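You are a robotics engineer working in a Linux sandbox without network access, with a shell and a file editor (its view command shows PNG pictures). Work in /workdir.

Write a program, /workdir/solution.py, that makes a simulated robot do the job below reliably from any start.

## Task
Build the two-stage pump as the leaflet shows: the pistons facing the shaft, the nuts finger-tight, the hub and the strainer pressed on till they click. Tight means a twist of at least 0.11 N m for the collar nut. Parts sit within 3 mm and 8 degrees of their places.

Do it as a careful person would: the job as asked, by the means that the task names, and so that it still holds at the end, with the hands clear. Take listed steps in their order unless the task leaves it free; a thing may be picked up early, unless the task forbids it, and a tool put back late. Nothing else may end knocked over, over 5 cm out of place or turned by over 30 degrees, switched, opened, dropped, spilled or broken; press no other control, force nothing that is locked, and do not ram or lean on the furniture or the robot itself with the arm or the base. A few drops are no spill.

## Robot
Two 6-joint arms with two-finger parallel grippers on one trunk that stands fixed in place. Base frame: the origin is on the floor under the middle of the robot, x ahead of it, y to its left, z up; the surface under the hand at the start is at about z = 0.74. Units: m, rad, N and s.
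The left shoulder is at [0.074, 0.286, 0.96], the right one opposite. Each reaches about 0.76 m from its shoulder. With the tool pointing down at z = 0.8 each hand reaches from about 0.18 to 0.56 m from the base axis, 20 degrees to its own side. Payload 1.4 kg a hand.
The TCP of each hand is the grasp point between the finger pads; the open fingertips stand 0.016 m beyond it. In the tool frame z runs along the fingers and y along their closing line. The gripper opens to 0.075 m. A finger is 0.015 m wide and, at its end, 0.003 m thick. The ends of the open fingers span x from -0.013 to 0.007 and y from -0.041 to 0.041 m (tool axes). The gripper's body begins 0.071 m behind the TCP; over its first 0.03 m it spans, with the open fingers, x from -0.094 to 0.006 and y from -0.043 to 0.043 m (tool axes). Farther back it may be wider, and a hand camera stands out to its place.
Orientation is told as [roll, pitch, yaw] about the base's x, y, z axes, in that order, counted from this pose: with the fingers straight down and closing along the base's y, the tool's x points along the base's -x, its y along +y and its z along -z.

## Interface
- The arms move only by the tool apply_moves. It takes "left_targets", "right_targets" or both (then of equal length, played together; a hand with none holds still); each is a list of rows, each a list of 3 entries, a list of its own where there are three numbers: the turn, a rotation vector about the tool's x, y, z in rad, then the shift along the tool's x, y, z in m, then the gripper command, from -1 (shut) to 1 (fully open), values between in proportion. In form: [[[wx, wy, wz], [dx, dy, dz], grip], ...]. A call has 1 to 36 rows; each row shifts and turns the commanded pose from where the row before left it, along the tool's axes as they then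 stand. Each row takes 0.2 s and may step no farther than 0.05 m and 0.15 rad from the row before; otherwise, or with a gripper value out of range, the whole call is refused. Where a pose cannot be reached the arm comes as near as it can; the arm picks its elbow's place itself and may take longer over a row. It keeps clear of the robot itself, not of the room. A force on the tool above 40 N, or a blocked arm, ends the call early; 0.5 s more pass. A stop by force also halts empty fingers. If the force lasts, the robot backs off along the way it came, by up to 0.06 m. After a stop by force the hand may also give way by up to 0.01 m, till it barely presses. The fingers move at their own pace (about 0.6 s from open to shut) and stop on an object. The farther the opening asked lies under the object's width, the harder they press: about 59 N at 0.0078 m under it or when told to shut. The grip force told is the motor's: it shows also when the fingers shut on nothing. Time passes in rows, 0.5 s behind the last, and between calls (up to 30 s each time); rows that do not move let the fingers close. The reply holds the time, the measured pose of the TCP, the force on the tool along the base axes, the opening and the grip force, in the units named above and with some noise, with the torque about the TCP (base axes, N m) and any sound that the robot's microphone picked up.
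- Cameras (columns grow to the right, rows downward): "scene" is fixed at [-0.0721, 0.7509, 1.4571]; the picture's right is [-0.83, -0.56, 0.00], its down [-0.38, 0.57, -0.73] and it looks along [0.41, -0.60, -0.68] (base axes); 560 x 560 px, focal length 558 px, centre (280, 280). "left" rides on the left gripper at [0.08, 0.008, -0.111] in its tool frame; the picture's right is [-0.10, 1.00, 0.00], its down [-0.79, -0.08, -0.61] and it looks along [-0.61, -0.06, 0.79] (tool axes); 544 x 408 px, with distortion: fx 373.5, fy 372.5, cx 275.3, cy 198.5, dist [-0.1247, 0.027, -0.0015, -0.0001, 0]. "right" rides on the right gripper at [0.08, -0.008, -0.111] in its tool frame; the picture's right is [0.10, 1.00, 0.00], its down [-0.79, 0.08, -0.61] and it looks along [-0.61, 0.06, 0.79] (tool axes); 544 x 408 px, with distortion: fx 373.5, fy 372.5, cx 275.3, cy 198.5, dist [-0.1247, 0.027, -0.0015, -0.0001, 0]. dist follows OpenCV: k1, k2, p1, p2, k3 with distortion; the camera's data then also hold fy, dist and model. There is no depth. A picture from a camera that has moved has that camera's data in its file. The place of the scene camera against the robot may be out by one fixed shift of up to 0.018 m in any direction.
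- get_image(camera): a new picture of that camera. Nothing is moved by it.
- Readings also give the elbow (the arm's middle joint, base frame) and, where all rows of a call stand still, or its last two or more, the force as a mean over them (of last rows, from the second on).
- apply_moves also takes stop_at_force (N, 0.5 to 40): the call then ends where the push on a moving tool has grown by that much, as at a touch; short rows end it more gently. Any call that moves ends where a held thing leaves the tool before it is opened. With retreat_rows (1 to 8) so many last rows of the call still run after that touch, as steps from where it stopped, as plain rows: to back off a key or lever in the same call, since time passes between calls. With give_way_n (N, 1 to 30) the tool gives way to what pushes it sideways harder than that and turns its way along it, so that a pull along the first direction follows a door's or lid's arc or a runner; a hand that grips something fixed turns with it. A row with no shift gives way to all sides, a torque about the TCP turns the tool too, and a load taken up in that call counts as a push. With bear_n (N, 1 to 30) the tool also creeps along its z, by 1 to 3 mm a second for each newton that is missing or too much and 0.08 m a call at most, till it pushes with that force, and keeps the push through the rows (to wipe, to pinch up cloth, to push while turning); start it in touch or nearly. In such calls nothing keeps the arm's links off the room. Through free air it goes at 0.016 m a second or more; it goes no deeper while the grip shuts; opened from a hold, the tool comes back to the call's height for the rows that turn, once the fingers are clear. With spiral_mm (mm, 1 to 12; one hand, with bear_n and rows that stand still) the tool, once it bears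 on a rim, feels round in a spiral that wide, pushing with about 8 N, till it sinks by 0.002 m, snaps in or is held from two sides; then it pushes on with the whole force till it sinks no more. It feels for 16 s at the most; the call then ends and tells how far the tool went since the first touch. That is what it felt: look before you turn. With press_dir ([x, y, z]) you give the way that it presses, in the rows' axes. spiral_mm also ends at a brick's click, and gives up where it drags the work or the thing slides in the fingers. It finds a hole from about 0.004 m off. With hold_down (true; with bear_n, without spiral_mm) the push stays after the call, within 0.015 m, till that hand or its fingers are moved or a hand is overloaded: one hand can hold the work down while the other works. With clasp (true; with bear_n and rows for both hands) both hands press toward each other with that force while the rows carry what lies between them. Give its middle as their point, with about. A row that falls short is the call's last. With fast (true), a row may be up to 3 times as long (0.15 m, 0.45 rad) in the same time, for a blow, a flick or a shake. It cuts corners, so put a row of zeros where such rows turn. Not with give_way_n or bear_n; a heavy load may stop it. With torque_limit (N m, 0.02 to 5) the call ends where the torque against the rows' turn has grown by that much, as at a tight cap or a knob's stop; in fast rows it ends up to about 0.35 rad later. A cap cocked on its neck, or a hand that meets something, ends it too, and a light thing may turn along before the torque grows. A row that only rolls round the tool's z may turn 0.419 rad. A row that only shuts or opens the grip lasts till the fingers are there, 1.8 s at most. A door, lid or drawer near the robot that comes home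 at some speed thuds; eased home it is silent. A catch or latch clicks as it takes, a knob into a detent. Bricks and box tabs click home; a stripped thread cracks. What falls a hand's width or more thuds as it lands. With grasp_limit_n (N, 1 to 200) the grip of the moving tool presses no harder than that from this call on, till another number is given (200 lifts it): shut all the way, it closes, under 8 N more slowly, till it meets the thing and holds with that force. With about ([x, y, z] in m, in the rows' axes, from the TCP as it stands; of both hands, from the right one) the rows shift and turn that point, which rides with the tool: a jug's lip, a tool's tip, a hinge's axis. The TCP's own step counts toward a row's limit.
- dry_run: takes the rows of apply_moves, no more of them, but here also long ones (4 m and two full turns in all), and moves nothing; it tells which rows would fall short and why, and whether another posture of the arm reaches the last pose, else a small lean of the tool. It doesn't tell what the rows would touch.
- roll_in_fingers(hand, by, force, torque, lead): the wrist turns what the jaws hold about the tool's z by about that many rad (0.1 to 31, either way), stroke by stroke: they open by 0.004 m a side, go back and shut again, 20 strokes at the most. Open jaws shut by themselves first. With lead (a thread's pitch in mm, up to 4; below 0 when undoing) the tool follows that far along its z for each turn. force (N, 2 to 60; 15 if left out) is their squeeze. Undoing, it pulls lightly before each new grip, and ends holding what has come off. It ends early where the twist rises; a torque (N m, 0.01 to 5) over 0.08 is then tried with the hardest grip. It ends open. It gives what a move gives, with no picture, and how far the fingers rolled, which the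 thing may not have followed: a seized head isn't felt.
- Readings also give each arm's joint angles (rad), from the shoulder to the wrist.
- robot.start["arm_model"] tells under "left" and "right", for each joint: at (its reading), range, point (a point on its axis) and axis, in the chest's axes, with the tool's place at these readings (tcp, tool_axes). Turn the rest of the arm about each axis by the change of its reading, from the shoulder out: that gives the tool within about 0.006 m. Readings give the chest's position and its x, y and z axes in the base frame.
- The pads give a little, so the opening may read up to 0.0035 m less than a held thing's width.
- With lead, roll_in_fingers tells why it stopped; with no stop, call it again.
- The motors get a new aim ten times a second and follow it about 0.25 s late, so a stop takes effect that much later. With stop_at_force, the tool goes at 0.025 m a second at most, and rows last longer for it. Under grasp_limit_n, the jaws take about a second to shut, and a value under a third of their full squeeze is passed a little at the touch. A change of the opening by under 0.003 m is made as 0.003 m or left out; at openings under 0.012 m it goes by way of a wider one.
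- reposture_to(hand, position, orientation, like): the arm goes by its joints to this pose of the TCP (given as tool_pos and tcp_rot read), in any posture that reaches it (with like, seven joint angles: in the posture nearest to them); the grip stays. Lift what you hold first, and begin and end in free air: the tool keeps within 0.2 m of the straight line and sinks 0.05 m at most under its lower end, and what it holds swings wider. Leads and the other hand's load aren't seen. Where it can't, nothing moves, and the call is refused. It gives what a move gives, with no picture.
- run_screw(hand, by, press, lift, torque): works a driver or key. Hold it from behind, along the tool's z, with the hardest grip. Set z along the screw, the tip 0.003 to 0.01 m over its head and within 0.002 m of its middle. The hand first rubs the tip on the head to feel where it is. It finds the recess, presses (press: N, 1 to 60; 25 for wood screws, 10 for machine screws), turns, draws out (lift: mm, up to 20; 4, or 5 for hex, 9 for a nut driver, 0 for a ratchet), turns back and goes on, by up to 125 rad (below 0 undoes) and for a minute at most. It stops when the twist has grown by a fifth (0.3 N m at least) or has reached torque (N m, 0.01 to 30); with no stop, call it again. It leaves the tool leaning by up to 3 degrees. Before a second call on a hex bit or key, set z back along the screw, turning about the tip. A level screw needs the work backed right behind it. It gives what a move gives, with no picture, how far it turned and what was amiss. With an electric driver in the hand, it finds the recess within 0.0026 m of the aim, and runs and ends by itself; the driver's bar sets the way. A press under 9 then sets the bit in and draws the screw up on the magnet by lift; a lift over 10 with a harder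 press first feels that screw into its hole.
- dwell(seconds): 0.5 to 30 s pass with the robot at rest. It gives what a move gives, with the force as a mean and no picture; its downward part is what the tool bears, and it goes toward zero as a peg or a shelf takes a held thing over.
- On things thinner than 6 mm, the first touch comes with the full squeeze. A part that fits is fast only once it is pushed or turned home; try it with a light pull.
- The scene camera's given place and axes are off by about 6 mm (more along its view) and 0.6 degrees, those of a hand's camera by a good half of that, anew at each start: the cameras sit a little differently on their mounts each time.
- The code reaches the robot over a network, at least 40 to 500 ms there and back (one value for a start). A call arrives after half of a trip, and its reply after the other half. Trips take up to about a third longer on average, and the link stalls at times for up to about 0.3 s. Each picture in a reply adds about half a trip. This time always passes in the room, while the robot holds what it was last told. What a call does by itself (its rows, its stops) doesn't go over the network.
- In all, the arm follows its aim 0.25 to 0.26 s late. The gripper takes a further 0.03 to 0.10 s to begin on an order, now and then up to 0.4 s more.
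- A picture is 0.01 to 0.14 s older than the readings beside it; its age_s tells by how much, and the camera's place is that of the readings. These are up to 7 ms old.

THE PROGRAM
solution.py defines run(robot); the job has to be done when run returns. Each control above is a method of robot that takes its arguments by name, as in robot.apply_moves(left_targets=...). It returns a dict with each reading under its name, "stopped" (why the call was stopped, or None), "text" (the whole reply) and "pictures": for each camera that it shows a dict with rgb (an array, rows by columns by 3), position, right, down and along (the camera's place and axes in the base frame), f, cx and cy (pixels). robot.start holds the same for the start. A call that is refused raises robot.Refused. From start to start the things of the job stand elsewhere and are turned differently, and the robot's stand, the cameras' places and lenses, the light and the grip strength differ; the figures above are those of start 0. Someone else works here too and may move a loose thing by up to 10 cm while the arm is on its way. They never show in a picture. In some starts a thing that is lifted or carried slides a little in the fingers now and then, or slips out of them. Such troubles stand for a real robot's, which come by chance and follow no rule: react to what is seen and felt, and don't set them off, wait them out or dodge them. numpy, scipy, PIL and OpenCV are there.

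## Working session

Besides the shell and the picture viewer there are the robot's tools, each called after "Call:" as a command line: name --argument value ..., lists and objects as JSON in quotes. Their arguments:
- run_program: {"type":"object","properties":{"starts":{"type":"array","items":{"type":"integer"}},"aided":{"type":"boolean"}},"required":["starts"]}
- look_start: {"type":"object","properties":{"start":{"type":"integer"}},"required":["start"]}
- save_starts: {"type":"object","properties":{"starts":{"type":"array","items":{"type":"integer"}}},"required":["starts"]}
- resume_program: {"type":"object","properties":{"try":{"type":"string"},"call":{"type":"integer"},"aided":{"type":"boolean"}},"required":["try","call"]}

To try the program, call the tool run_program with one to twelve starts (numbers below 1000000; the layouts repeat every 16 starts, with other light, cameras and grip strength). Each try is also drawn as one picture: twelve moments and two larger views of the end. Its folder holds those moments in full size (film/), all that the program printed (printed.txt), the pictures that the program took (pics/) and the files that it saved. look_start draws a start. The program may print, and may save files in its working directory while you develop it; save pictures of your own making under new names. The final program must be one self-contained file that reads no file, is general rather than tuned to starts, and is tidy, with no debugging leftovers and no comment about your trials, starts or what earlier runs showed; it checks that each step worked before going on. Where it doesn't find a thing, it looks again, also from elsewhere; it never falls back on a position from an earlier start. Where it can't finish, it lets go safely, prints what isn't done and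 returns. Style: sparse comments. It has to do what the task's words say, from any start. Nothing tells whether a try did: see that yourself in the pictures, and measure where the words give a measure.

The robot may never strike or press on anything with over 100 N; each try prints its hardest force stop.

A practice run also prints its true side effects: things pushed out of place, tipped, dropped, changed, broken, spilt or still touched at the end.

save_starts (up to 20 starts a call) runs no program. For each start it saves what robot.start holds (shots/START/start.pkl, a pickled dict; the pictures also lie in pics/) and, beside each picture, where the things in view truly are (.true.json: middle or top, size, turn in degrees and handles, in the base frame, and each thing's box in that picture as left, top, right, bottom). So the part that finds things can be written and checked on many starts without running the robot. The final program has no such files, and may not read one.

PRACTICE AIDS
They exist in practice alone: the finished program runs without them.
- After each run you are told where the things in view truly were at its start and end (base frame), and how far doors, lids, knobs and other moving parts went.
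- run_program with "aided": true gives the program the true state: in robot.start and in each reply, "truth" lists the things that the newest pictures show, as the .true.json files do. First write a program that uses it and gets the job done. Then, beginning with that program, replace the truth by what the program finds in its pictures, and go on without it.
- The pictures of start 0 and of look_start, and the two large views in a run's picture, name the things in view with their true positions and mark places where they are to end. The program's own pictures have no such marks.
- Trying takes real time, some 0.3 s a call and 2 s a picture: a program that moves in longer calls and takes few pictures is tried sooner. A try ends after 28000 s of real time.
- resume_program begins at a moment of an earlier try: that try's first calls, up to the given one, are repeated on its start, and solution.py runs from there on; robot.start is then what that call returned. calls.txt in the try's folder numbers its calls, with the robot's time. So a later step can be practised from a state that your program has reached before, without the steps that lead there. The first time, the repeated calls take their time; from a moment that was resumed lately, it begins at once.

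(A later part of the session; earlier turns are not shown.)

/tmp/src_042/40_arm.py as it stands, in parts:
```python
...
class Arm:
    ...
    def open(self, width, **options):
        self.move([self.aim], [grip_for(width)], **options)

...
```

```bash
cd /workdir && awk '$1>=425 && $1<=462' runs/042_start55/log.txt | grep -v " pump " | cut -c1-150; echo; awk '$1>=398 && $1<=412' runs/042_start52/log.txt | cut -c1-150;  grep -E "^(40[2-8]) " runs/042_start52/mycalls.txt | cut -c1-260; echo; awk '$1>=186 && $1<=197' runs/042_start56/log.txt | cut -c1-150;  grep -E "^(19[2-6]) " runs/042_start56/mycalls.txt | cut -c1-260
```

```text
 426   fitted collar nut 0.521 114 [-0.0 0.0 -2.3 0.0 -0.0 282.6] [40.5 -23.2 91.0 0.0 -0.0 -489.7]
 426   spun 4.3 [-1.1 0.5 1.8] 716
 430   fitted collar nut 0.556 116 [-0.0 0.0 -2.6 0.0 -0.0 -4.3] [40.4 -23.1 88.4 0.0 -0.0 -494.0]
 430   spun 1.73 [-1.7 1.0 2.3] 745
 431   pull 0 59.2 11.9 [0.050 -0.210 0.040] [-6.0 -1.7 -0.9] None 
 433   pull -0.83 59.1 11.9 [0.050 -0.220 0.020] [-4.6 -1.4 -0.1] None 
 435   pull -0.886 58.9 11.9 [-0.040 -0.130 0.050] [-5.0 -1.9 -0.2] None 
 437   pull -1.14 59.3 11.9 [0.060 -0.220 0.050] [-4.1 -1.9 -1.6] None 
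 439   pull -0.718 59.2 11.9 [-0.010 -0.130 0.030] [-4.3 -1.6 -1.6] None 
 441   pull -0.835 59.1 11.9 [-0.100 0.020 0.050] [-2.6 -0.1 0.0] None 
 443   pull -0.863 58.1 11.9 [-0.050 0.070 0.040] [0.500 0.100 -0.300] stopped in row 9 (right hand): the torque grew by the amount asked; the command
 445   pull -1.87 57.3 13.6 [-0.040 -0.080 0.300] [-0.900 -0.100 -0.900] None 
 447   pull -2.66 60.2 0 [0.040 -0.060 0.030] [-2.0 -2.0 0.1] stopped in row 9 (right hand): the held thing left the tool; the commanded pose is now t
 448 TROUBLE the fingers have lost the nut 
 451   fitted collar nut 0.571 108 [-0.0 0.1 -1.3 0.0 -0.0 -558.1] [40.4 -23.0 87.0 0.0 -0.0 -1052.1]
 451 spanner right 2.71 60 pitch 24.2
 453   fitted collar nut 0.579 111 [0.0 0.0 -0.1 0.0 0.0 6.9] [40.5 -23.1 86.8 0.0 -0.0 -1045.2]
 455   first 0.174 0.672
 456   pull 15 16.6 11.9 [-0.140 0.030 -0.060] [2.2 1.9 2.2] stopped in row 3 (right hand): the torque grew by the amount asked; the commanded pose is
 457   pull 16.6 17.1 11.9 [0.030 0.000 -0.010] [1.0 0.1 3.5] stopped in row 3 (right hand): the torque grew by the amount asked; the commanded pose i
 459   fitted collar nut 0.58 112 [0.1 0.0 0.2 0.0 0.0 -13.7] [40.5 -23.2 87.1 0.0 -0.0 -1058.9]
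 460   tight True 0.385
 460 STATE 9 real 876 s sim 800
 460 collar nut right 0.522 True tool [7.0 0.0] [0.438 -0.393 0.748] 13
 462   seen bronze spacer collar nut [-2.1 10.6 -0.0 -0.0 -0.0 -79.5]

 399   seen collar nut collar nut [-0.1 -0.3 -0.0 -0.0 0.0 -162.5]
 401   part 0.629 0.529 133 [-0.7 -0.8 -0.6 -0.0 0.0 53.2]
 408 TROUBLE the fingers meet something by the collar nut 
 409 collar nut left 1.5 True tool [19.6 0.0] [0.319 -0.189 0.748] 13
 411   seen coupling hub collar nut collar nut collar nut [-0.3 -1.5 -0.0 0.0 -0.0 21.6]
402 apply_moves left rows 1 {} cpu 0.02 wall 0.72 sim 1.8 | [0.3106, -0.1942, 0.78] [2.4, -4.9, -0.5] [0.02, 0.02, 0.01] op 0.022 |  
403 apply_moves left rows 1 {} cpu 0.00 wall 0.42 sim 1.1 | [0.311, -0.1967, 0.7848] [-0.4, 1.6, -0.7] [-0.04, 0.01, 0.0] op 0.022 |  
404 apply_moves left rows 2 {'stop_at_force': 7} cpu 0.00 wall 0.67 sim 1.6 | [0.3113, -0.1959, 0.7736] [-2.6, 4.7, 0.2] [0.02, 0.02, 0.0] op 0.022 |  
405 apply_moves left rows 1 {'stop_at_force': 7} cpu 0.00 wall 0.44 sim 1.1 | [0.3118, -0.1963, 0.772] [0.5, 0.1, 0.7] [-0.02, 0.01, 0.02] op 0.022 |  
406 apply_moves left rows 1 {'stop_at_force': 7} cpu 0.00 wall 0.48 sim 1.2 | [0.3113, -0.1971, 0.7706] [-0.9, 0.9, 0.4] [-0.04, -0.02, -0.01] op 0.022 |  
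407 apply_moves left rows 1 {'stop_at_force': 7} cpu 0.00 wall 0.44 sim 1.1 | [0.3104, -0.1938, 0.7655] [2.0, -3.1, -0.2] [0.02, 0.02, 0.02] op 0.022 |  
408 apply_moves left rows 1 {'stop_at_force': 7} cpu 0.00 wall 0.42 sim 1.2 | [0.3127, -0.1987, 0.7731] [-1.6, 4.4, 0.3] [0.02, -0.05, 0.0] op 0.022 |  

 187   part 0.603 0.475 284 [-1.8 -0.9 0.9 -0.0 -0.0 0.0]
 195 TROUBLE the fingers meet something by the eccentric bearing 
 196 eccentric bearing left 4.09 True tool [31.2 0.0] [0.663 0.213 0.747] 40
192 apply_moves left rows 1 {'stop_at_force': 7} cpu 0.00 wall 0.36 sim 0.7 | [0.6489, 0.2025, 0.7558] [1.1, -0.5, 1.0] [0.0, 0.05, 0.01] op 0.049 |  
193 apply_moves left rows 1 {'stop_at_force': 7} cpu 0.00 wall 0.47 sim 0.8 | [0.6492, 0.202, 0.7552] [4.8, -0.2, 0.1] [0.06, 0.01, 0.0] op 0.049 |  
194 apply_moves left rows 1 {'stop_at_force': 7} cpu 0.00 wall 0.48 sim 0.8 | [0.649, 0.2022, 0.7551] [3.9, -0.7, -0.3] [-0.01, -0.02, -0.01] op 0.049 |  
195 apply_moves left rows 1 {'stop_at_force': 7} cpu 0.00 wall 0.30 sim 0.7 | [0.652, 0.2018, 0.7596] [-3.4, 0.5, 0.0] [0.01, -0.04, 0.04] op 0.049 |  
196 apply_moves left rows 1 {} cpu 0.03 wall 0.37 sim 0.9 | [0.6506, 0.2024, 0.7728] [3.8, -1.5, -0.9] [-0.01, -0.05, 0.0] op 0.049 |  
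```

```bash
cd /workdir && cat > dev/t61.py <<'E'
import glob,re,sys
for run in sorted(sum([glob.glob('/workdir/runs/%s_*'%a) for a in sys.argv[1:]],[])):
    L=open(run+'/log.txt').read()
    if 'STATE 8 ' not in L: continue
    L=L[L.index('STATE 8 '):]; L=L[:L.find('STATE 11 ')]; out=[]; tug=None
    for l in L.splitlines():
        w=l.split()
        if len(w)<3: continue
        if w[1]=='tug': tug=float(w[2]); continue
        if tug is not None: out.append('FREE' if tug>3.5 else 'ok'); tug=None
        if w[1] in('press','spiral','slid'): out.append(w[1][:2]+'%.1f'%float(w[2]))
        if w[1]=='STATE': out.append('|')
    print(run[14:],' '.join(out))
E
python dev/t61.py 038 039 042
```

```text
038_start37 pr5.7 ok | pr6.3 ok | pr5.6 FREE pr6.0 FREE pr6.2 FREE pr5.7 ok
038_start39 pr6.1 ok | pr6.0 ok | pr6.8 ok
038_start40 pr6.2 ok | pr6.4 sl5.8 ok | pr6.0 ok
038_start44 pr5.8 ok | pr5.8 ok | pr5.4 ok
038_start46 pr6.8 ok | pr6.8 ok | pr7.0 ok
038_start47 pr5.6 ok | pr4.1 ok | pr6.2 ok
039_start33 pr5.4 ok | pr5.8 ok | pr5.7 ok
039_start34 pr6.3 sl6.8 ok | pr5.3 ok | pr8.7 pr8.3 FREE pr9.1 pr9.0 sp8.4 FREE pr10.1 sp9.1 pr9.7 pr9.9 sp9.6 pr10.0 pr9.2 pr8.7 sp7.6 sl7.0 FREE pr5.3 ok
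039_start36 pr5.9 ok | pr5.4 ok | pr5.2 ok
039_start38 pr5.2 sl5.1 ok | pr5.5 ok | pr5.7 ok
039_start41 pr6.6 ok | pr5.4 ok | sl5.3 ok
039_start43 pr7.4 ok | pr6.3 ok | pr6.7 ok
039_start45 pr5.8 ok | pr6.2 ok | pr5.3 ok
039_start48 pr6.2 ok | pr5.5 ok | pr5.3 sl5.4 FREE pr6.3 ok
039_start51 pr6.8 ok | pr6.3 ok | pr7.8 ok
039_start58 pr5.6 ok | pr5.4 ok | pr5.8 ok
042_start49 pr5.3 ok | pr5.9 ok | pr5.2 ok
042_start50 pr6.3 ok | pr5.7 ok | pr7.8 sl7.2 FREE pr8.8 pr8.8 sp7.1 FREE pr8.8 pr8.3 FREE pr5.5 ok
042_start52 pr4.9 ok | pr5.3 ok | pr5.7 ok
042_start53 pr5.8 ok | pr5.2 ok | pr6.1 ok
042_start54 pr6.3 ok | pr6.2 sl5.0 ok | pr5.9 ok
042_start55 pr6.0 ok | pr6.4 ok | pr5.3 ok
042_start56 pr6.2 ok | pr5.5 sl5.2 ok | pr4.3 ok
042_start57 pr6.2 ok | pr7.2 FREE pr7.0 ok | pr5.3 ok
042_start59 pr6.8 ok | pr4.1 ok | pr7.0 ok
042_start60 pr5.4 ok | pr6.1 ok | pr4.1 ok
042_start61 pr5.8 FREE pr6.0 ok | pr4.6 ok | pr5.9 ok
042_start62 pr6.5 ok | pr6.4 ok | pr6.6 ok
```

```bash
cd /workdir && sed -n 135,280p src/60_plan.py; cat dev/t30.py
```

```text
    for failure in arm.failures:
        gap = gaps(poses[able], failure[None])
        cost[able] += 1.2 * (norm(gap[:, :2]) < 0.02) * (norm(gap[:, 3:]) < 0.4)
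    return cost.reshape(len(places), len(grasps))


class Planner:
    def __init__(self, arms, scene):
        self.arms, self.scene = arms, scene

    @staticmethod
    def picks(arm, part, grasps, others):
        """Those of the grasps by which the arm can take the part, the cheapest first, and their costs."""
        cost = pose_costs(arm, part.kind, part.pose[None], grasps, others)[0] + [grasp.price for grasp in grasps]
        able = np.flatnonzero(np.isfinite(cost))
        eyes = (part.pose @ poses_of([grasps[k] for k in able]) @ arm.mount)[:, :3, 3]
        near, far = (others.hides(eyes + Z * height, part.middle + Z * 4 * MM) for height in (0.018, 0.045))
        cost[able] += 0.6 * near + 0.6 * far + 2.8 * (near & far)
        order = able[np.argsort(cost[able])]
        return [grasps[k] for k in order], cost[order]

    def effort(self, part, others, rough=True):
        return min(min(self.picks(arm, part, grasps_of(part, rough), others)[1], default=np.inf) for arm in self.arms)

    def move(self, part, goals, extra=0.0, leeway=0.0, most=200, rough=False):
        """The cheapest way to take the part to one of the goals, each of which has its own extra cost."""
        others, plans = self.scene.relief([part]), []
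        for arm in self.arms:
            grasps, picks = self.picks(arm, part, grasps_of(part, rough), others)
            if len(grasps) and len(goals):
                best = np.argsort(picks + bare_costs(goals[0], grasps))[:most]
                grasps, picks = [grasps[k] for k in best], picks[best]
                cost = pose_costs(arm, part.kind, goals, grasps, others, leeway) + picks + np.reshape(extra, (-1, 1))
                goal, grasp = np.unravel_index(cost.argmin(), cost.shape)
                plans.append(Plan(cost.min(), arm, part, grasps[grasp], goals[goal]))
        return cheapest(plans)

    def place(self, arm, goals, extra=0.0, leeway=0.0):
        """The cheapest goal for what the arm holds, as it holds it."""
        part, grasp = arm.load, Grasp(inv(arm.hold), arm.width, arm.passing - MM)
        if len(goals) == 0:
            return None
        cost = pose_costs(arm, part.kind, goals, [grasp], self.scene.relief([part]), leeway)[:, 0] + extra
        return cheapest([Plan(cost.min(), arm, part, grasp, goals[cost.argmin()])])

    def stands(self, part, tilt=0.0):
        """Poses on free table at that tilt, with a cost for each."""
        spots, room = self.scene.free_spots(part)
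        reach = norm(spots[:, None] - [arm.chain.shoulder[:2] for arm in self.arms])
        cost = 20 * np.maximum(0.06 - room, 0) + 5 * np.abs(reach - 0.36).min(1) + norm(spots - part.middle[:2]) / 2
        chosen = []
        for bias in (0, 8 * np.maximum(reach.max(1) - 0.42, 0), 4 * norm(spots - part.middle[:2])):
            for _ in range(min(4, len(spots))):
                chosen.append(np.argmin(cost + bias + 9 * (norm(spots[:, None] - spots[chosen]) < 0.05).any(1)))
        yaws, rest = turns(30), part.kind.rest(righted(part.pose, tilt) if tilt else np.eye(3))
        poses = [flat(*spots[k], TABLE, yaw) @ rest for k in chosen for yaw in yaws]
        return np.array(poses).reshape(-1, 4, 4), np.repeat(cost[chosen], len(yaws))

    def stages(self, part, seat):
        """Upright poses on free table, with the cost of going on from each to the seat."""
        kind, others, grasps = part.kind, self.scene.relief([part]), level_grasps(part.kind)
        stands, cost = self.stands(part)
        rest = np.full(len(stands), np.inf)
        for arm in self.arms if len(stands) else ():
            seating = pose_costs(arm, kind, seat.goals, grasps, others, seat.leeway).min(0)
            best = np.argsort(seating)[:16]
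            rest = np.minimum(rest, (pose_costs(arm, kind, stands, [grasps[k] for k in best], others) + seating[best]).min(1))
        best = np.argsort(cost + rest)[:min(70, np.isfinite(rest).sum())]
        return stands[best], (cost + rest)[best]

    def staging(self, part, seat):
        return self.move(part, *self.stages(part, seat), most=40, rough=True)

    def dragging(self, part, _):
        """The cheapest way to drag a flat part straight over the table to where it is easier to take."""
        kind, others, plans = part.kind, self.scene.relief([part]), []
        if not (kind.bore and part.upright):
            return None
        steps = polar(np.arange(1, 13)[:, None] * 0.012, turns(15))
        places = np.array([frame(np.r_[step, 0]) @ part.pose for step in steps.reshape(-1, 2)])
        free = np.cumprod((others.rise(places, kind.cloud, 4.5) < 2 * MM).reshape(steps.shape[:2]), 0).ravel() > 0
        onward = np.full(len(places), np.inf)
        for arm in self.arms:
            onward[free] = np.minimum(onward[free], pose_costs(arm, kind, places[free], level_grasps(kind)[::3], others).min(1))
        for arm in self.arms:
            for hook, price in list(zip(*self.picks(arm, part, hooks(kind), others)))[:24]:
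                way = np.full(len(places), np.inf)
                way[free] = pose_costs(arm, kind, places[free], [hook], others)[:, 0] + hook.price
                way = np.maximum.accumulate(np.maximum(way, price).reshape(steps.shape[:2])) + 6 * norm(steps)
                cost = way.ravel() + onward
                plans.append(Plan(cost.min(), arm, part, hook, places[cost.argmin()]))
        return cheapest(plans)

    def tipping(self, part, _):
        """The cheapest way to turn a tumbled part so far that it will fall on toward upright."""
        tilt = tilt_of(part.pose) - 70 * DEG
        if tilt > (0.6 if part.kind in (SHAFT, STRAINER) else 0.1):
            return self.move(part, *self.stands(part, tilt), most=24)
        return None

    def relaying(self, part, _):
        """The cheapest way to lay a lying part where it is easier to stand up."""
        (stands, cost), others = self.stands(part, tilt_of(part.pose)), self.scene.relief([part])
        if tilt_of(part.pose) < 30 * DEG or len(stands) == 0:
            return None
        grasps = grasps_of(Part(part.kind, stands[0]))
        effort = bare_costs(stands[0], grasps) + bare_costs(flat(z=TABLE), grasps) + [grasp.price for grasp in grasps]
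        righting = [grasps[k] for k in np.argsort(effort)[:24]]
        cost += np.min([pose_costs(arm, part.kind, stands, righting, others).min(1, initial=np.inf) for arm in self.arms], 0)
        return self.move(part, stands, cost, most=24)

    def clearing(self, part, _):
        """The cheapest way to set aside a neighbour that keeps the hand off the part."""
        plans, now = [], self.effort(part, self.scene.relief([part]))
        for other in self.scene.loose():
            if now > 3 and other is not part and other.kind is not BOARD and norm(other.middle - part.middle) < 0.2:
                then = self.effort(part, self.scene.relief([part, other]))
                if then < now - 2:
                    stands, cost = self.stands(other, tilt_of(other.pose) * (not other.upright))
                    far = norm(stands[:, :2, 3] - part.middle[:2]) > 0.15
                    plans.append(self.move(other, stands[far], cost[far] + then, most=24, rough=True))
        return cheapest(plans)

    def shut_in(self, part):
        """Whether a loose part would be hard to take once the pump has grown."""
        grid = slab(-0.06, 0.06, -0.06, 0.06, 0.103)
        built = [carry(self.scene.pump, grid[norm(grid[:, :2]) < 0.06]), carry(self.scene.on_pump(z=107), HUB.skin)]
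        now = self.scene.relief([part])
        later = Relief(built, now)
        return (part.kind not in (BOARD, IDLER, SHAFT) and self.effort(part, later, False) > 3
                and self.effort(part, later) > max(self.effort(part, now) + 1, 4))

    def choose(self, seat, parts, direct=True):
        """The next move toward filling the seat with one of the parts."""
        best = cheapest(self.move(part, seat.goals, leeway=seat.leeway) for part in parts if direct and part.upright)
        if best:
            best.final = True
        detours = {self.staging: 2.0, self.dragging: 3.5, self.clearing: 6.0, self.tipping: 8.0, self.relaying: 16.0}
        for detour, price in detours.items():
            if not best or best.cost > price + 2:
                plan = cheapest(detour(part, seat) for part in parts)
                if plan:
                    plan.cost += price
                    best = cheapest([best, plan])
        return best
from t20 import *
def desc(p,seat):
    g=p.part.pose@p.grasp.pose
    return '%s%.1f%s%d%s'%('' if p.part.kind is seat.kind else '('+p.part.kind.name+')',p.cost,p.arm.side[0],round(math.asin(-g[2,0])/DEG),'/%d'%round(math.asin(g[2,1])/DEG) if abs(g[2,1])>.05 else '')+('D%s'%((p.goal-p.part.pose)[:2,3]*1e3).round() if not p.grasp.width else '')+('w%d'%(p.grasp.width*1e3) if p.grasp.width!=p.part.kind.grips[0].width else '')+('' if p.final else '>' if tilt_of(p.goal)<.1 else '~%d>'%(tilt_of(p.goal)/DEG))
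def mkjob(n):
    j=Job.__new__(Job); j.arms,j.scene=setup(n); j.planner=Planner(j.arms,j.scene); return j
if __name__=='__main__':
  for n in map(int,sys.argv[1:]):
    j=mkjob(n); sc,pl=j.scene,j.planner; t=time.time(); out=[]
    for q in (q for q in list(sc.loose()) if pl.shut_in(q)):
        seat=j.seat(q.kind)
        try: p=pl.choose(seat,[q],False); out.append('EARLY '+q.kind.name+' '+desc(p,seat)); p.part.pose=p.goal; sc.sort_out()
        except Trouble: out.append('EARLY NONE '+q.kind.name)
    for kind in STEPS:
        seat=j.seat(kind); s=kind.name.split()[-1][:3]+' '
        for _ in range(4):
            try: p=pl.choose(seat,sc.loose(kind))
            except Trouble as e: s+='NONE' if sc.loose(kind) else '-'; q=(sc.loose(kind)+[Part(kind,0)])[0]; q.pose=seat.goals[0]; q.fitted=True; sc.guesses+=[q]*(q not in sc.guesses); sc.sort_out(); break
            s+=desc(p,seat); p.part.pose=p.goal; p.part.fitted=p.final; sc.sort_out()
            if p.final: break
        if '>' in s or 'NONE' in s or s.endswith('-') or p.cost>3: out.append(s)
    print(n,'%.0fs'%(time.time()-t),', '.join(out),flush=True)
```

```bash
cd /workdir && ls src dev && wc -l src/* && cat mk
```

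```text
dev:
a1.py
a2.py
a3.py
ba0.py
d1.py
dbg.py
dl.py
e1.py
e2.py
e3.py
e4.py
e5.py
e50.py
ed.py
fake.py
geo.py
lib.py
n1.py
n2.py
parts.py
resync.py
rs.py
stuck38.py
t1.py
t10.py
t11.py
t12.py
t13.py
t14.py
t15.py
t16.py
t17.py
t18.py
t19.py
t2.py
t20.py
t21.py
t22.py
t23.py
t24.py
t25.py
t26.py
t27.py
t28.py
t29.py
t3.py
t30.py
t31.py
t32.py
t33.py
t34.py
t35.py
t36.py
t37.py
t38.py
t39.py
t4.py
t40.py
t41.py
t42.py
t43.py
t44.py
t45.py
t46.py
t47.py
t48.py
t49.py
t5.py
t50.py
t51.py
t52.py
t53.py
t54.py
t55.py
t56.py
t57.py
t58.py
t59.py
t6.py
t60.py
t61.py
t7.py
t8.py
t9.py
vv.py
xlib.py

src:
00_base.py
10_shape.py
20_view.py
25_parts.py
30_chain.py
40_arm.py
50_scene.py
55_detect.py
60_plan.py
70_survey.py
75_handle.py
77_nuts.py
80_job.py
   108 src/00_base.py
   210 src/10_shape.py
   190 src/20_view.py
   114 src/25_parts.py
   124 src/30_chain.py
   298 src/40_arm.py
   292 src/50_scene.py
   247 src/55_detect.py
   279 src/60_plan.py
   250 src/70_survey.py
   386 src/75_handle.py
   122 src/77_nuts.py
   168 src/80_job.py
  2788 total
#!/bin/bash
# ./mk [dbg DRIVER] [-r RUN:TAG]   or   ./mk final
cd /workdir; python - "$@" <<'P'
import glob,sys,re,symtable,builtins,pickle
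a=sys.argv[1:]; res=None
if '-r' in a:
    i=a.index('-r'); run,tag=a[i+1].split(':'); del a[i:i+2]
    d=glob.glob('/workdir/runs/%s*'%(run if '_' in run else '%03d_'%int(run)))[0]; res=f'{d}/state_{tag}.pkl'
    print(d.split('/')[-1],[l for l in open(d+'/log.txt') if 'STATE %s '%tag in l])
stop=99
if '-s' in a:
    i=a.index('-s'); stop=int(a[i+1]); del a[i:i+2]
final=a==['final']
parts=[open(f).read().strip('\n') for f in sorted(glob.glob('src/*.py'))+([] if final else ['dev/%s.py'%x for x in a])]
s='\n\n\n'.join(parts)+'\n'
s=''.join(l for l in s.splitlines(True) if not l.rstrip().endswith('#dbg')) if final else s+'RESUME=%r\nSTOP=%r\n'%(res,stop)
t=symtable.symtable(s,'s','exec'); g={x.get_name() for x in t.get_symbols() if x.is_assigned() or x.is_imported()}|set(dir(builtins))|({'CALLS'} if not final else set())
def walk(t):
    for x in t.get_symbols():
        if x.is_global() and x.get_name() not in g and not x.is_declared_global() and x.get_name()!='JOB': print('UNDEFINED',t.get_name(),x.get_name())
    for c in t.get_children(): walk(c)
walk(t); open('solution.py','w').write(s); print(s.count('\n'),'lines')
P
```

```bash
cd /workdir && cat src/40_arm*
```

```text
# ---------------------------------------------------------------- an arm with its gripper and camera

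SPAN = 0.075
MARGIN, HEADROOM = 10, 8 * MM
TIP = 0.0155
STIFFNESS, RIGIDITY = 2000.0, 10000.0
MOUNTS = {"left": [0.0806, 0.0077, -0.1108, -0.4957, -0.5469, 1.6021],
          "right": [0.0806, -0.0077, -0.1108, -0.5330, -0.4832, 1.4163]}
FINGERS = {side: Shape(finger(side)) for side in (1, -1)}
FINGER_SKINS = {side: np.vstack([shape.skin(5), shape.points[shape.points[:, 2] > 0]]) + Z * MM
                for side, shape in FINGERS.items()}
BODY_SKIN = Shape([Prism(box(-94, 7, -46, 46), -101, -69), Prism(box(-78, 7, -30, 30), -70, -55),
                   Prism(circle(33, (-43, 0)), -220, -100), Prism(box(58, 104, -26, 26), -140, -95),
                   Prism(box(-20, 70, -20, 20), -150, -112)], step=8, cell=2).skin(8)


def hand_cloud(opening):
    return np.vstack([BODY_SKIN] + [skin + Y * side * opening / 2 for side, skin in FINGER_SKINS.items()])


def grip_for(width):
    return min(2 * width / SPAN - 1, 1)


def between(start, goal, step=0.03, angle=0.12):
    """Poses along the straight way to the goal."""
    gap = gaps(goal[None], start[None])[0]
    count = int(max(norm(gap[:3]) / step, norm(gap[3:]) / angle)) + 1
    return [turned(shifted(start, gap[:3] * k / count), gap[3:] * k / count) for k in range(1, count + 1)]


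class Arm:
    def __init__(self, robot, side, scene):
        self.robot, self.side, self.scene, self.chain = robot, side, scene, Chain(robot.start, side)
        self.heard, self.failures = "", []
        self._take(robot.start)
        self.command, self.grip, self.offset = self.reading, 1.0, np.eye(4)
        self.told_mount = self.mount = twist(np.array(MOUNTS[side]))
        self.load, self.hold, self.width, self.passing, self.squeeze = None, None, 0.0, 0.0, 200

    def _take(self, reply):
        side = self.side
        self.reply, self.reading = reply, read_pose(reply, side)
        self.joints = np.array(reply[side + "_joint angles"])[JOINTS]
        self.opening, self.force = reply[side + "_opening"], np.array(reply[side + "_wrist_force"])
        self.heard += str(reply.get("heard", ""))

    @property
    def pose(self):
        return self.offset @ self.chain.true(self.reading, self.joints)

    @property
    def aim(self):
        return self.offset @ self.chain.true(self.command, self.joints)

    def cloud(self):
        """Points on the hand and on what it holds, in the tool frame."""
        held = [carry(self.hold, self.load.kind.cloud)] if self.load else []
        return np.vstack([hand_cloud(self.opening)] + held)

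    def move(self, aims, grips=None, joints=None, **options):
        """Plays a row for each aim (a true pose); tells whether all of them ran without a stop."""
        aims = inv(self.offset) @ np.array(aims)
        if joints is None:
            joints, room = self.chain.solve(aims, self.joints)
            if room.min() < -0.12:
                joints, room = self.chain.solve(aims)
            if room.min() < -0.12:
                self.fall_short(aims[-1])
        commands = np.linalg.inv(self.chain.warp(joints)) @ aims @ inv(self.chain.tool)
        rows, last, pace = [], self.command, 3 if options.get("fast") else 1
        for command, grip in zip(commands, grips or [self.grip] * len(commands)):
            for pose in between(last, command, 0.048 * pace, 0.145 * pace):
                step = untwist(inv(last) @ pose)
                rows.append((pose, [step[3:].round(6).tolist(), step[:3].round(6).tolist(), float(grip)]))
                last = pose
        for first in range(0, len(rows), 36):
            poses, targets = zip(*rows[first:first + 36])
            self._take(self.robot.apply_moves(**{self.side + "_targets": list(targets)}, **options))
            self._follow([self.command, *poses], options)
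            self.grip = targets[-1][2]
            dbg_lead(self)  #dbg
            if "out of reach" in self.reply["text"]:
                self.command = self.reading
                self.fall_short(aims[-1])
            if self.reply["stopped"]:
                return False
        return True

    def fall_short(self, goal):
        self.failures.append(goal)
        raise Trouble(f"the {self.side} arm can't reach there")

    def _follow(self, path, options):
        """Reckons where a call has left the commanded pose."""
        self.command = path[-1]
        if self.reply["stopped"]:
            path = np.array([pose for start, end in zip(path, path[1:]) for pose in [start, *between(start, end, MM, 0.01)]])
            self.command = path[norm(gaps(path, self.reading[None]) * [1, 1, 1, 0.1, 0.1, 0.1]).argmin()]
        gap = self.reading[:3, 3] - self.command[:3, 3]
        if "press_dir" in options:
            way = self.command[:3, :3] @ options["press_dir"]
            lead = way * max(self.force[2] - 2, 0) / STIFFNESS
            self.command = shifted(self.command, lead + (gap if "spiral_mm" in options else way * (gap @ way)))
        elif self.reply["stopped"] and norm(gap) > 5 * MM:
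            self.command = self.reading

    def shift(self, vector, step=0.02, **options):
        return self.move(between(self.aim, shifted(self.aim, vector), step), **options)

    def rise(self, height):
        """Goes straight up, as far as the arm reaches."""
        aims = np.array(between(self.aim, shifted(self.aim, Z * height), 0.01))
        able = np.cumprod(self.chain.solve(inv(self.offset) @ aims, self.joints)[1] > -0.09).astype(bool)
        if able.any():
            self.move(aims[able][::-2][::-1])

    def gap(self, goal):
        return gaps(goal[None], self.pose[None])[0]

    def nudge(self, goal, gain=1.0, **options):
        """Moves the command by what the readings say is still missing to the goal."""
        gap = self.gap(goal) * gain
        if self.force[2] > 7 and "stop_at_force" not in options:
            gap[2] = max(gap[2], 0)
        return self.move(between(self.aim, turned(shifted(self.aim, gap[:3]), gap[3:]), 0.008, 0.08), **options)

    def settle(self, goal, within=0.6 * MM, tries=5):
        """Works against the joints' friction till the readings put the tool at the goal."""
        for attempt in range(tries):
            gap = self.gap(goal)
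            if norm(gap[:3] * [1, 1, 0.4]) < within and norm(gap[3:]) < 15 * within:
                break
            self.nudge(goal, 0.9 if attempt < 2 else 0.6)

    def sink(self, goal, within=0.7 * MM):
        """Goes down to the goal, ready to stop at a touch; tells how far above it the tool has stayed."""
        stops = 0
        for attempt in range(5):
            gap = self.gap(goal)
            if stops > 1 or norm(gap[:3] * [1, 1, 0.7]) < within:
                break
            stops += not self.nudge(goal, 1.0 if attempt < 2 else 0.7, stop_at_force=7)
        return -self.gap(goal)[2]

    def press(self, force, depth=0.0, aims=None, **options):
        """Lets the tool creep straight down, for about that depth or through those aims, to bear with that force."""
        aims = aims or [self.aim] * min(int(max(depth, 0) / 0.003) + 4, 36)
        return self.move(aims, bear_n=force, press_dir=(self.aim[:3, :3].T @ -Z).round(5).tolist(), **options)

    def relax(self):
        self.move([shifted(self.pose, Z * max(self.force[2], 0) / RIGIDITY)])

    def tug(self):
        """Pulls lightly upward and gives in again; tells whether what the hand holds is fast."""
        self.relax()
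        low = self.pose[2, 3]
        for step in (5.5, 3, 3, 3, 3):
            self.shift(Z * step * MM)
            note("  tug", (self.pose[2, 3] - low) * 1e3, self.force, self.opening * 1e3)  #dbg
            if self.pose[2, 3] - low > 3.5 * MM:
                return False
            if self.force[2] < -6.5:
                break
        self.shift(Z * self.force[2] / STIFFNESS)
        return True

    def open(self, width, **options):
        self.move([self.aim], [grip_for(width)], **options)

    def shut(self, force=200):
        self.open(0, **({} if force == self.squeeze else {"grasp_limit_n": force}))
        self.squeeze = force

    def take(self, part, hold, grasp):
        self.load, self.hold = part, hold
        self.width, self.passing = min(self.opening, grasp.width), min(grasp.opening, self.opening + 8 * MM)

    @property
    def holding(self):
        return self.opening > max(self.width - 6 * MM, self.width / 2)

    @property
    def clicked(self):
        return "snap" in self.heard or "click" in self.heard

    def check_load(self):
        if self.load and not self.holding:
            raise Trouble(f"the {self.load.kind.name} has slipped out")

    def adjust(self, view, fit, keep=True):
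        """Takes a fit of fixed things, made about the tool, as a correction of where the tool is."""
        seen = inv(fit.move) @ view.tool
        if keep:
            self.chain.learn(view.joints, view.reading, seen, fit.info)
        modelled = self.chain.true(view.reading, view.joints)
        gap = np.linalg.solve(fit.info + np.diag(sizes(1.2, 0.2) ** -2), fit.info @ gaps(seen[None], modelled[None])[0])
        self.offset = turned(shifted(modelled, gap[:3]), gap[3:]) @ inv(modelled)
        self.place(view)

    def look(self):
        view = View(self.robot.get_image(camera=self.side)["pictures"][self.side])
        view.arm, view.joints, view.opening = self, self.joints, self.opening
        view.reading = view.told @ inv(self.told_mount)
        self.place(view)
        return view

    def place(self, view):
        """Gives a view the camera pose that the present calibration implies, and masks the fingers in it."""
        view.pose = self.mount
        mask = np.zeros(view.rgb.shape[:2], np.uint8)
        for side, shape in FINGERS.items():
            for wedge in shape.pieces:
                pixels = view.pixels(wedge.corners() * MM + Y * side * view.opening / 2)
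                cv2.fillConvexPoly(mask, cv2.convexHull(np.round(pixels).astype(np.int32)), 1)
        view.blocked = cv2.dilate(mask, np.ones((5, 5), np.uint8)) > 0
        view.tool = self.offset @ self.chain.true(view.reading, view.joints)
        view.pose = view.tool @ self.mount

    def find_mount(self, views):
        """Finds how the camera really sits from the edges of the fingers."""
        sights = []
        for view in views:
            view.pose = self.told_mount
            view.blocked = np.zeros_like(view.blocked)
            sights += [(view, shape, frame(Y * side * view.opening / 2), ()) for side, shape in FINGERS.items()]
        starts = [np.r_[0, 0, depth, 0, 0, 0] for depth in (0, 0.006, -0.006)]
        fit = best_fit(sights, self.told_mount, sizes((2, 2, 5), 0.2), (22, 12, 8, 5, 3, 2), starts)
        self.mount = inv(fit.move) @ self.told_mount
        for view in views:
            self.place(view)
        return fit.quality

    def route(self, goal, relief, cloud):
        """Poses and joint angles of a way to the goal: straight up, over everything, straight down.
        Also tells how many of them lead up. None if there is no such way."""
        chain, start = self.chain, self.chain.true(self.command, self.joints)
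        (last,), (room,) = chain.solve(goal)
        (first,), (cramped,) = chain.solve(start, self.joints)
        ways = [(tuck, *berth) for berth in ((16, 0.022), (13, 0.015), (MARGIN, HEADROOM)) for tuck in (0, 0.3, 0.6, 1)]
        for tuck, margin, headroom in ways if room > -0.05 else ():
            shares = np.linspace(0, 1, int(np.abs(last - first).max() / 0.09 + 14 * tuck) + 3)[:, None]
            joints = first + (last - first) * shares
            joints[:, 1:5] += tuck * np.sin(math.pi * shares) * ([0.25, 1.45, 1.2, 1.57] - joints[:, 1:5])
            readings = chain.nominal(joints)[0]
            poses = chain.warp(joints) @ readings @ chain.tool
            poses[0], poses[-1] = start, goal
            beside, above, _ = trunk_gaps(readings)
            rise = np.maximum(relief.rise(poses, cloud, margin), np.where(beside < 0.012, -above, -1).max(1))
            heights = poses[:, 2, 3].copy()
            lowest = np.r_[heights[0], np.full(len(heights) - 2, heights[[0, -1]].min()), heights[-1]]
            heights = np.maximum(maximum_filter1d(heights + rise + headroom, 3), lowest if self.load else heights)
            for k in range(len(heights)):
                heights = np.maximum(heights, heights[k] - 0.025 * np.abs(np.arange(len(heights)) - k))
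            poses[:, 2, 3] = heights
            up, down = between(start, poses[0], 0.02), between(poses[-1], goal, 0.02)
            poses = np.array(up + list(poses) + [poses[-1]] + down)
            joints = np.vstack([[first] * len(up), joints, [last] * (len(down) + 1)])
            joints, room = chain.solve(poses, joints)
            if room.min() > max(min(cramped - 0.01, -0.07), -0.3):
                return poses, joints, len(up) + 1
        return None

    def draw_in(self):
        """Gives an arm near its limits more room, by a small move that meets nothing; tells whether it did."""
        start, inward = self.aim, unit((self.chain.shoulder - self.aim[:3, 3]) * [1, 1, 0])
        ends = [turned(shifted(start, inward * back + Z * up), np.cross(Z, inward) * lean)
                for back in (0, 0.02, 0.045, -0.03) for up in (0, 0.02, 0.045) for lean in (0, 0.2, 0.4, -0.25)]
        ways = [np.array([start, *between(start, end, 0.006, 0.05), shifted(end, Z * 0.06)]) for end in ends]
        joints, rooms = zip(*(self.chain.solve(inv(self.offset) @ way, self.joints) for way in ways))
        if not self.scene.parts or rooms[0].min() > 0.05:
            return False
        worth = np.array([np.minimum(room[-2:], 0.3).sum() - 0.01 * len(room) for room in rooms])
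        relief, cloud = self.scene.relief([self.load]), self.cloud()
        for k in np.argsort(-worth)[:(worth > worth[0]).sum()]:
            rises = np.array([relief.rise(ways[k], cloud, margin) for margin in (1.5, 6)])
            if rooms[k][:-1].min() > min(rooms[k][0], 0) - 0.03 and (rises < np.maximum(rises[:, :1], -7 * MM) + MM).all():
                note("  draw in", gaps(ends[k][None], start[None])[0] * 1e3, rooms[0], rooms[k][-2:])  #dbg
                return self.move(ways[k][1:-1], joints=joints[k][1:-1])
        return False

    def travel(self, goal, relief, opening=None):
        """Goes to the goal; the fingers take a new opening once they are clear of everything."""
        self.offset, cloud, grip = np.eye(4), self.cloud(), self.grip
        if opening is not None:
            cloud, grip = np.vstack([cloud, hand_cloud(min(opening, SPAN))]), grip_for(opening)
        for attempt in range(4):
            if (way := self.route(goal, relief, cloud)) or attempt > 2 or not self.draw_in():
                break
        poses, joints, rising = way or self.fall_short(goal)
        grips = [self.grip] * rising + [grip] * (len(poses) - rising)
        if self.move(poses, grips, joints) and norm(self.gap(goal)[:3]) > 0.012:
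            self.move([self.aim] * 3)
        if self.reply["stopped"] or norm(self.gap(goal)[:3]) > 0.025:
            self.command = self.reading
            self.check_load()
            raise Trouble(f"the {self.side} arm didn't arrive")
        self.command = self.command @ twist(untwist(inv(self.command) @ self.reading) * 0.3)
```

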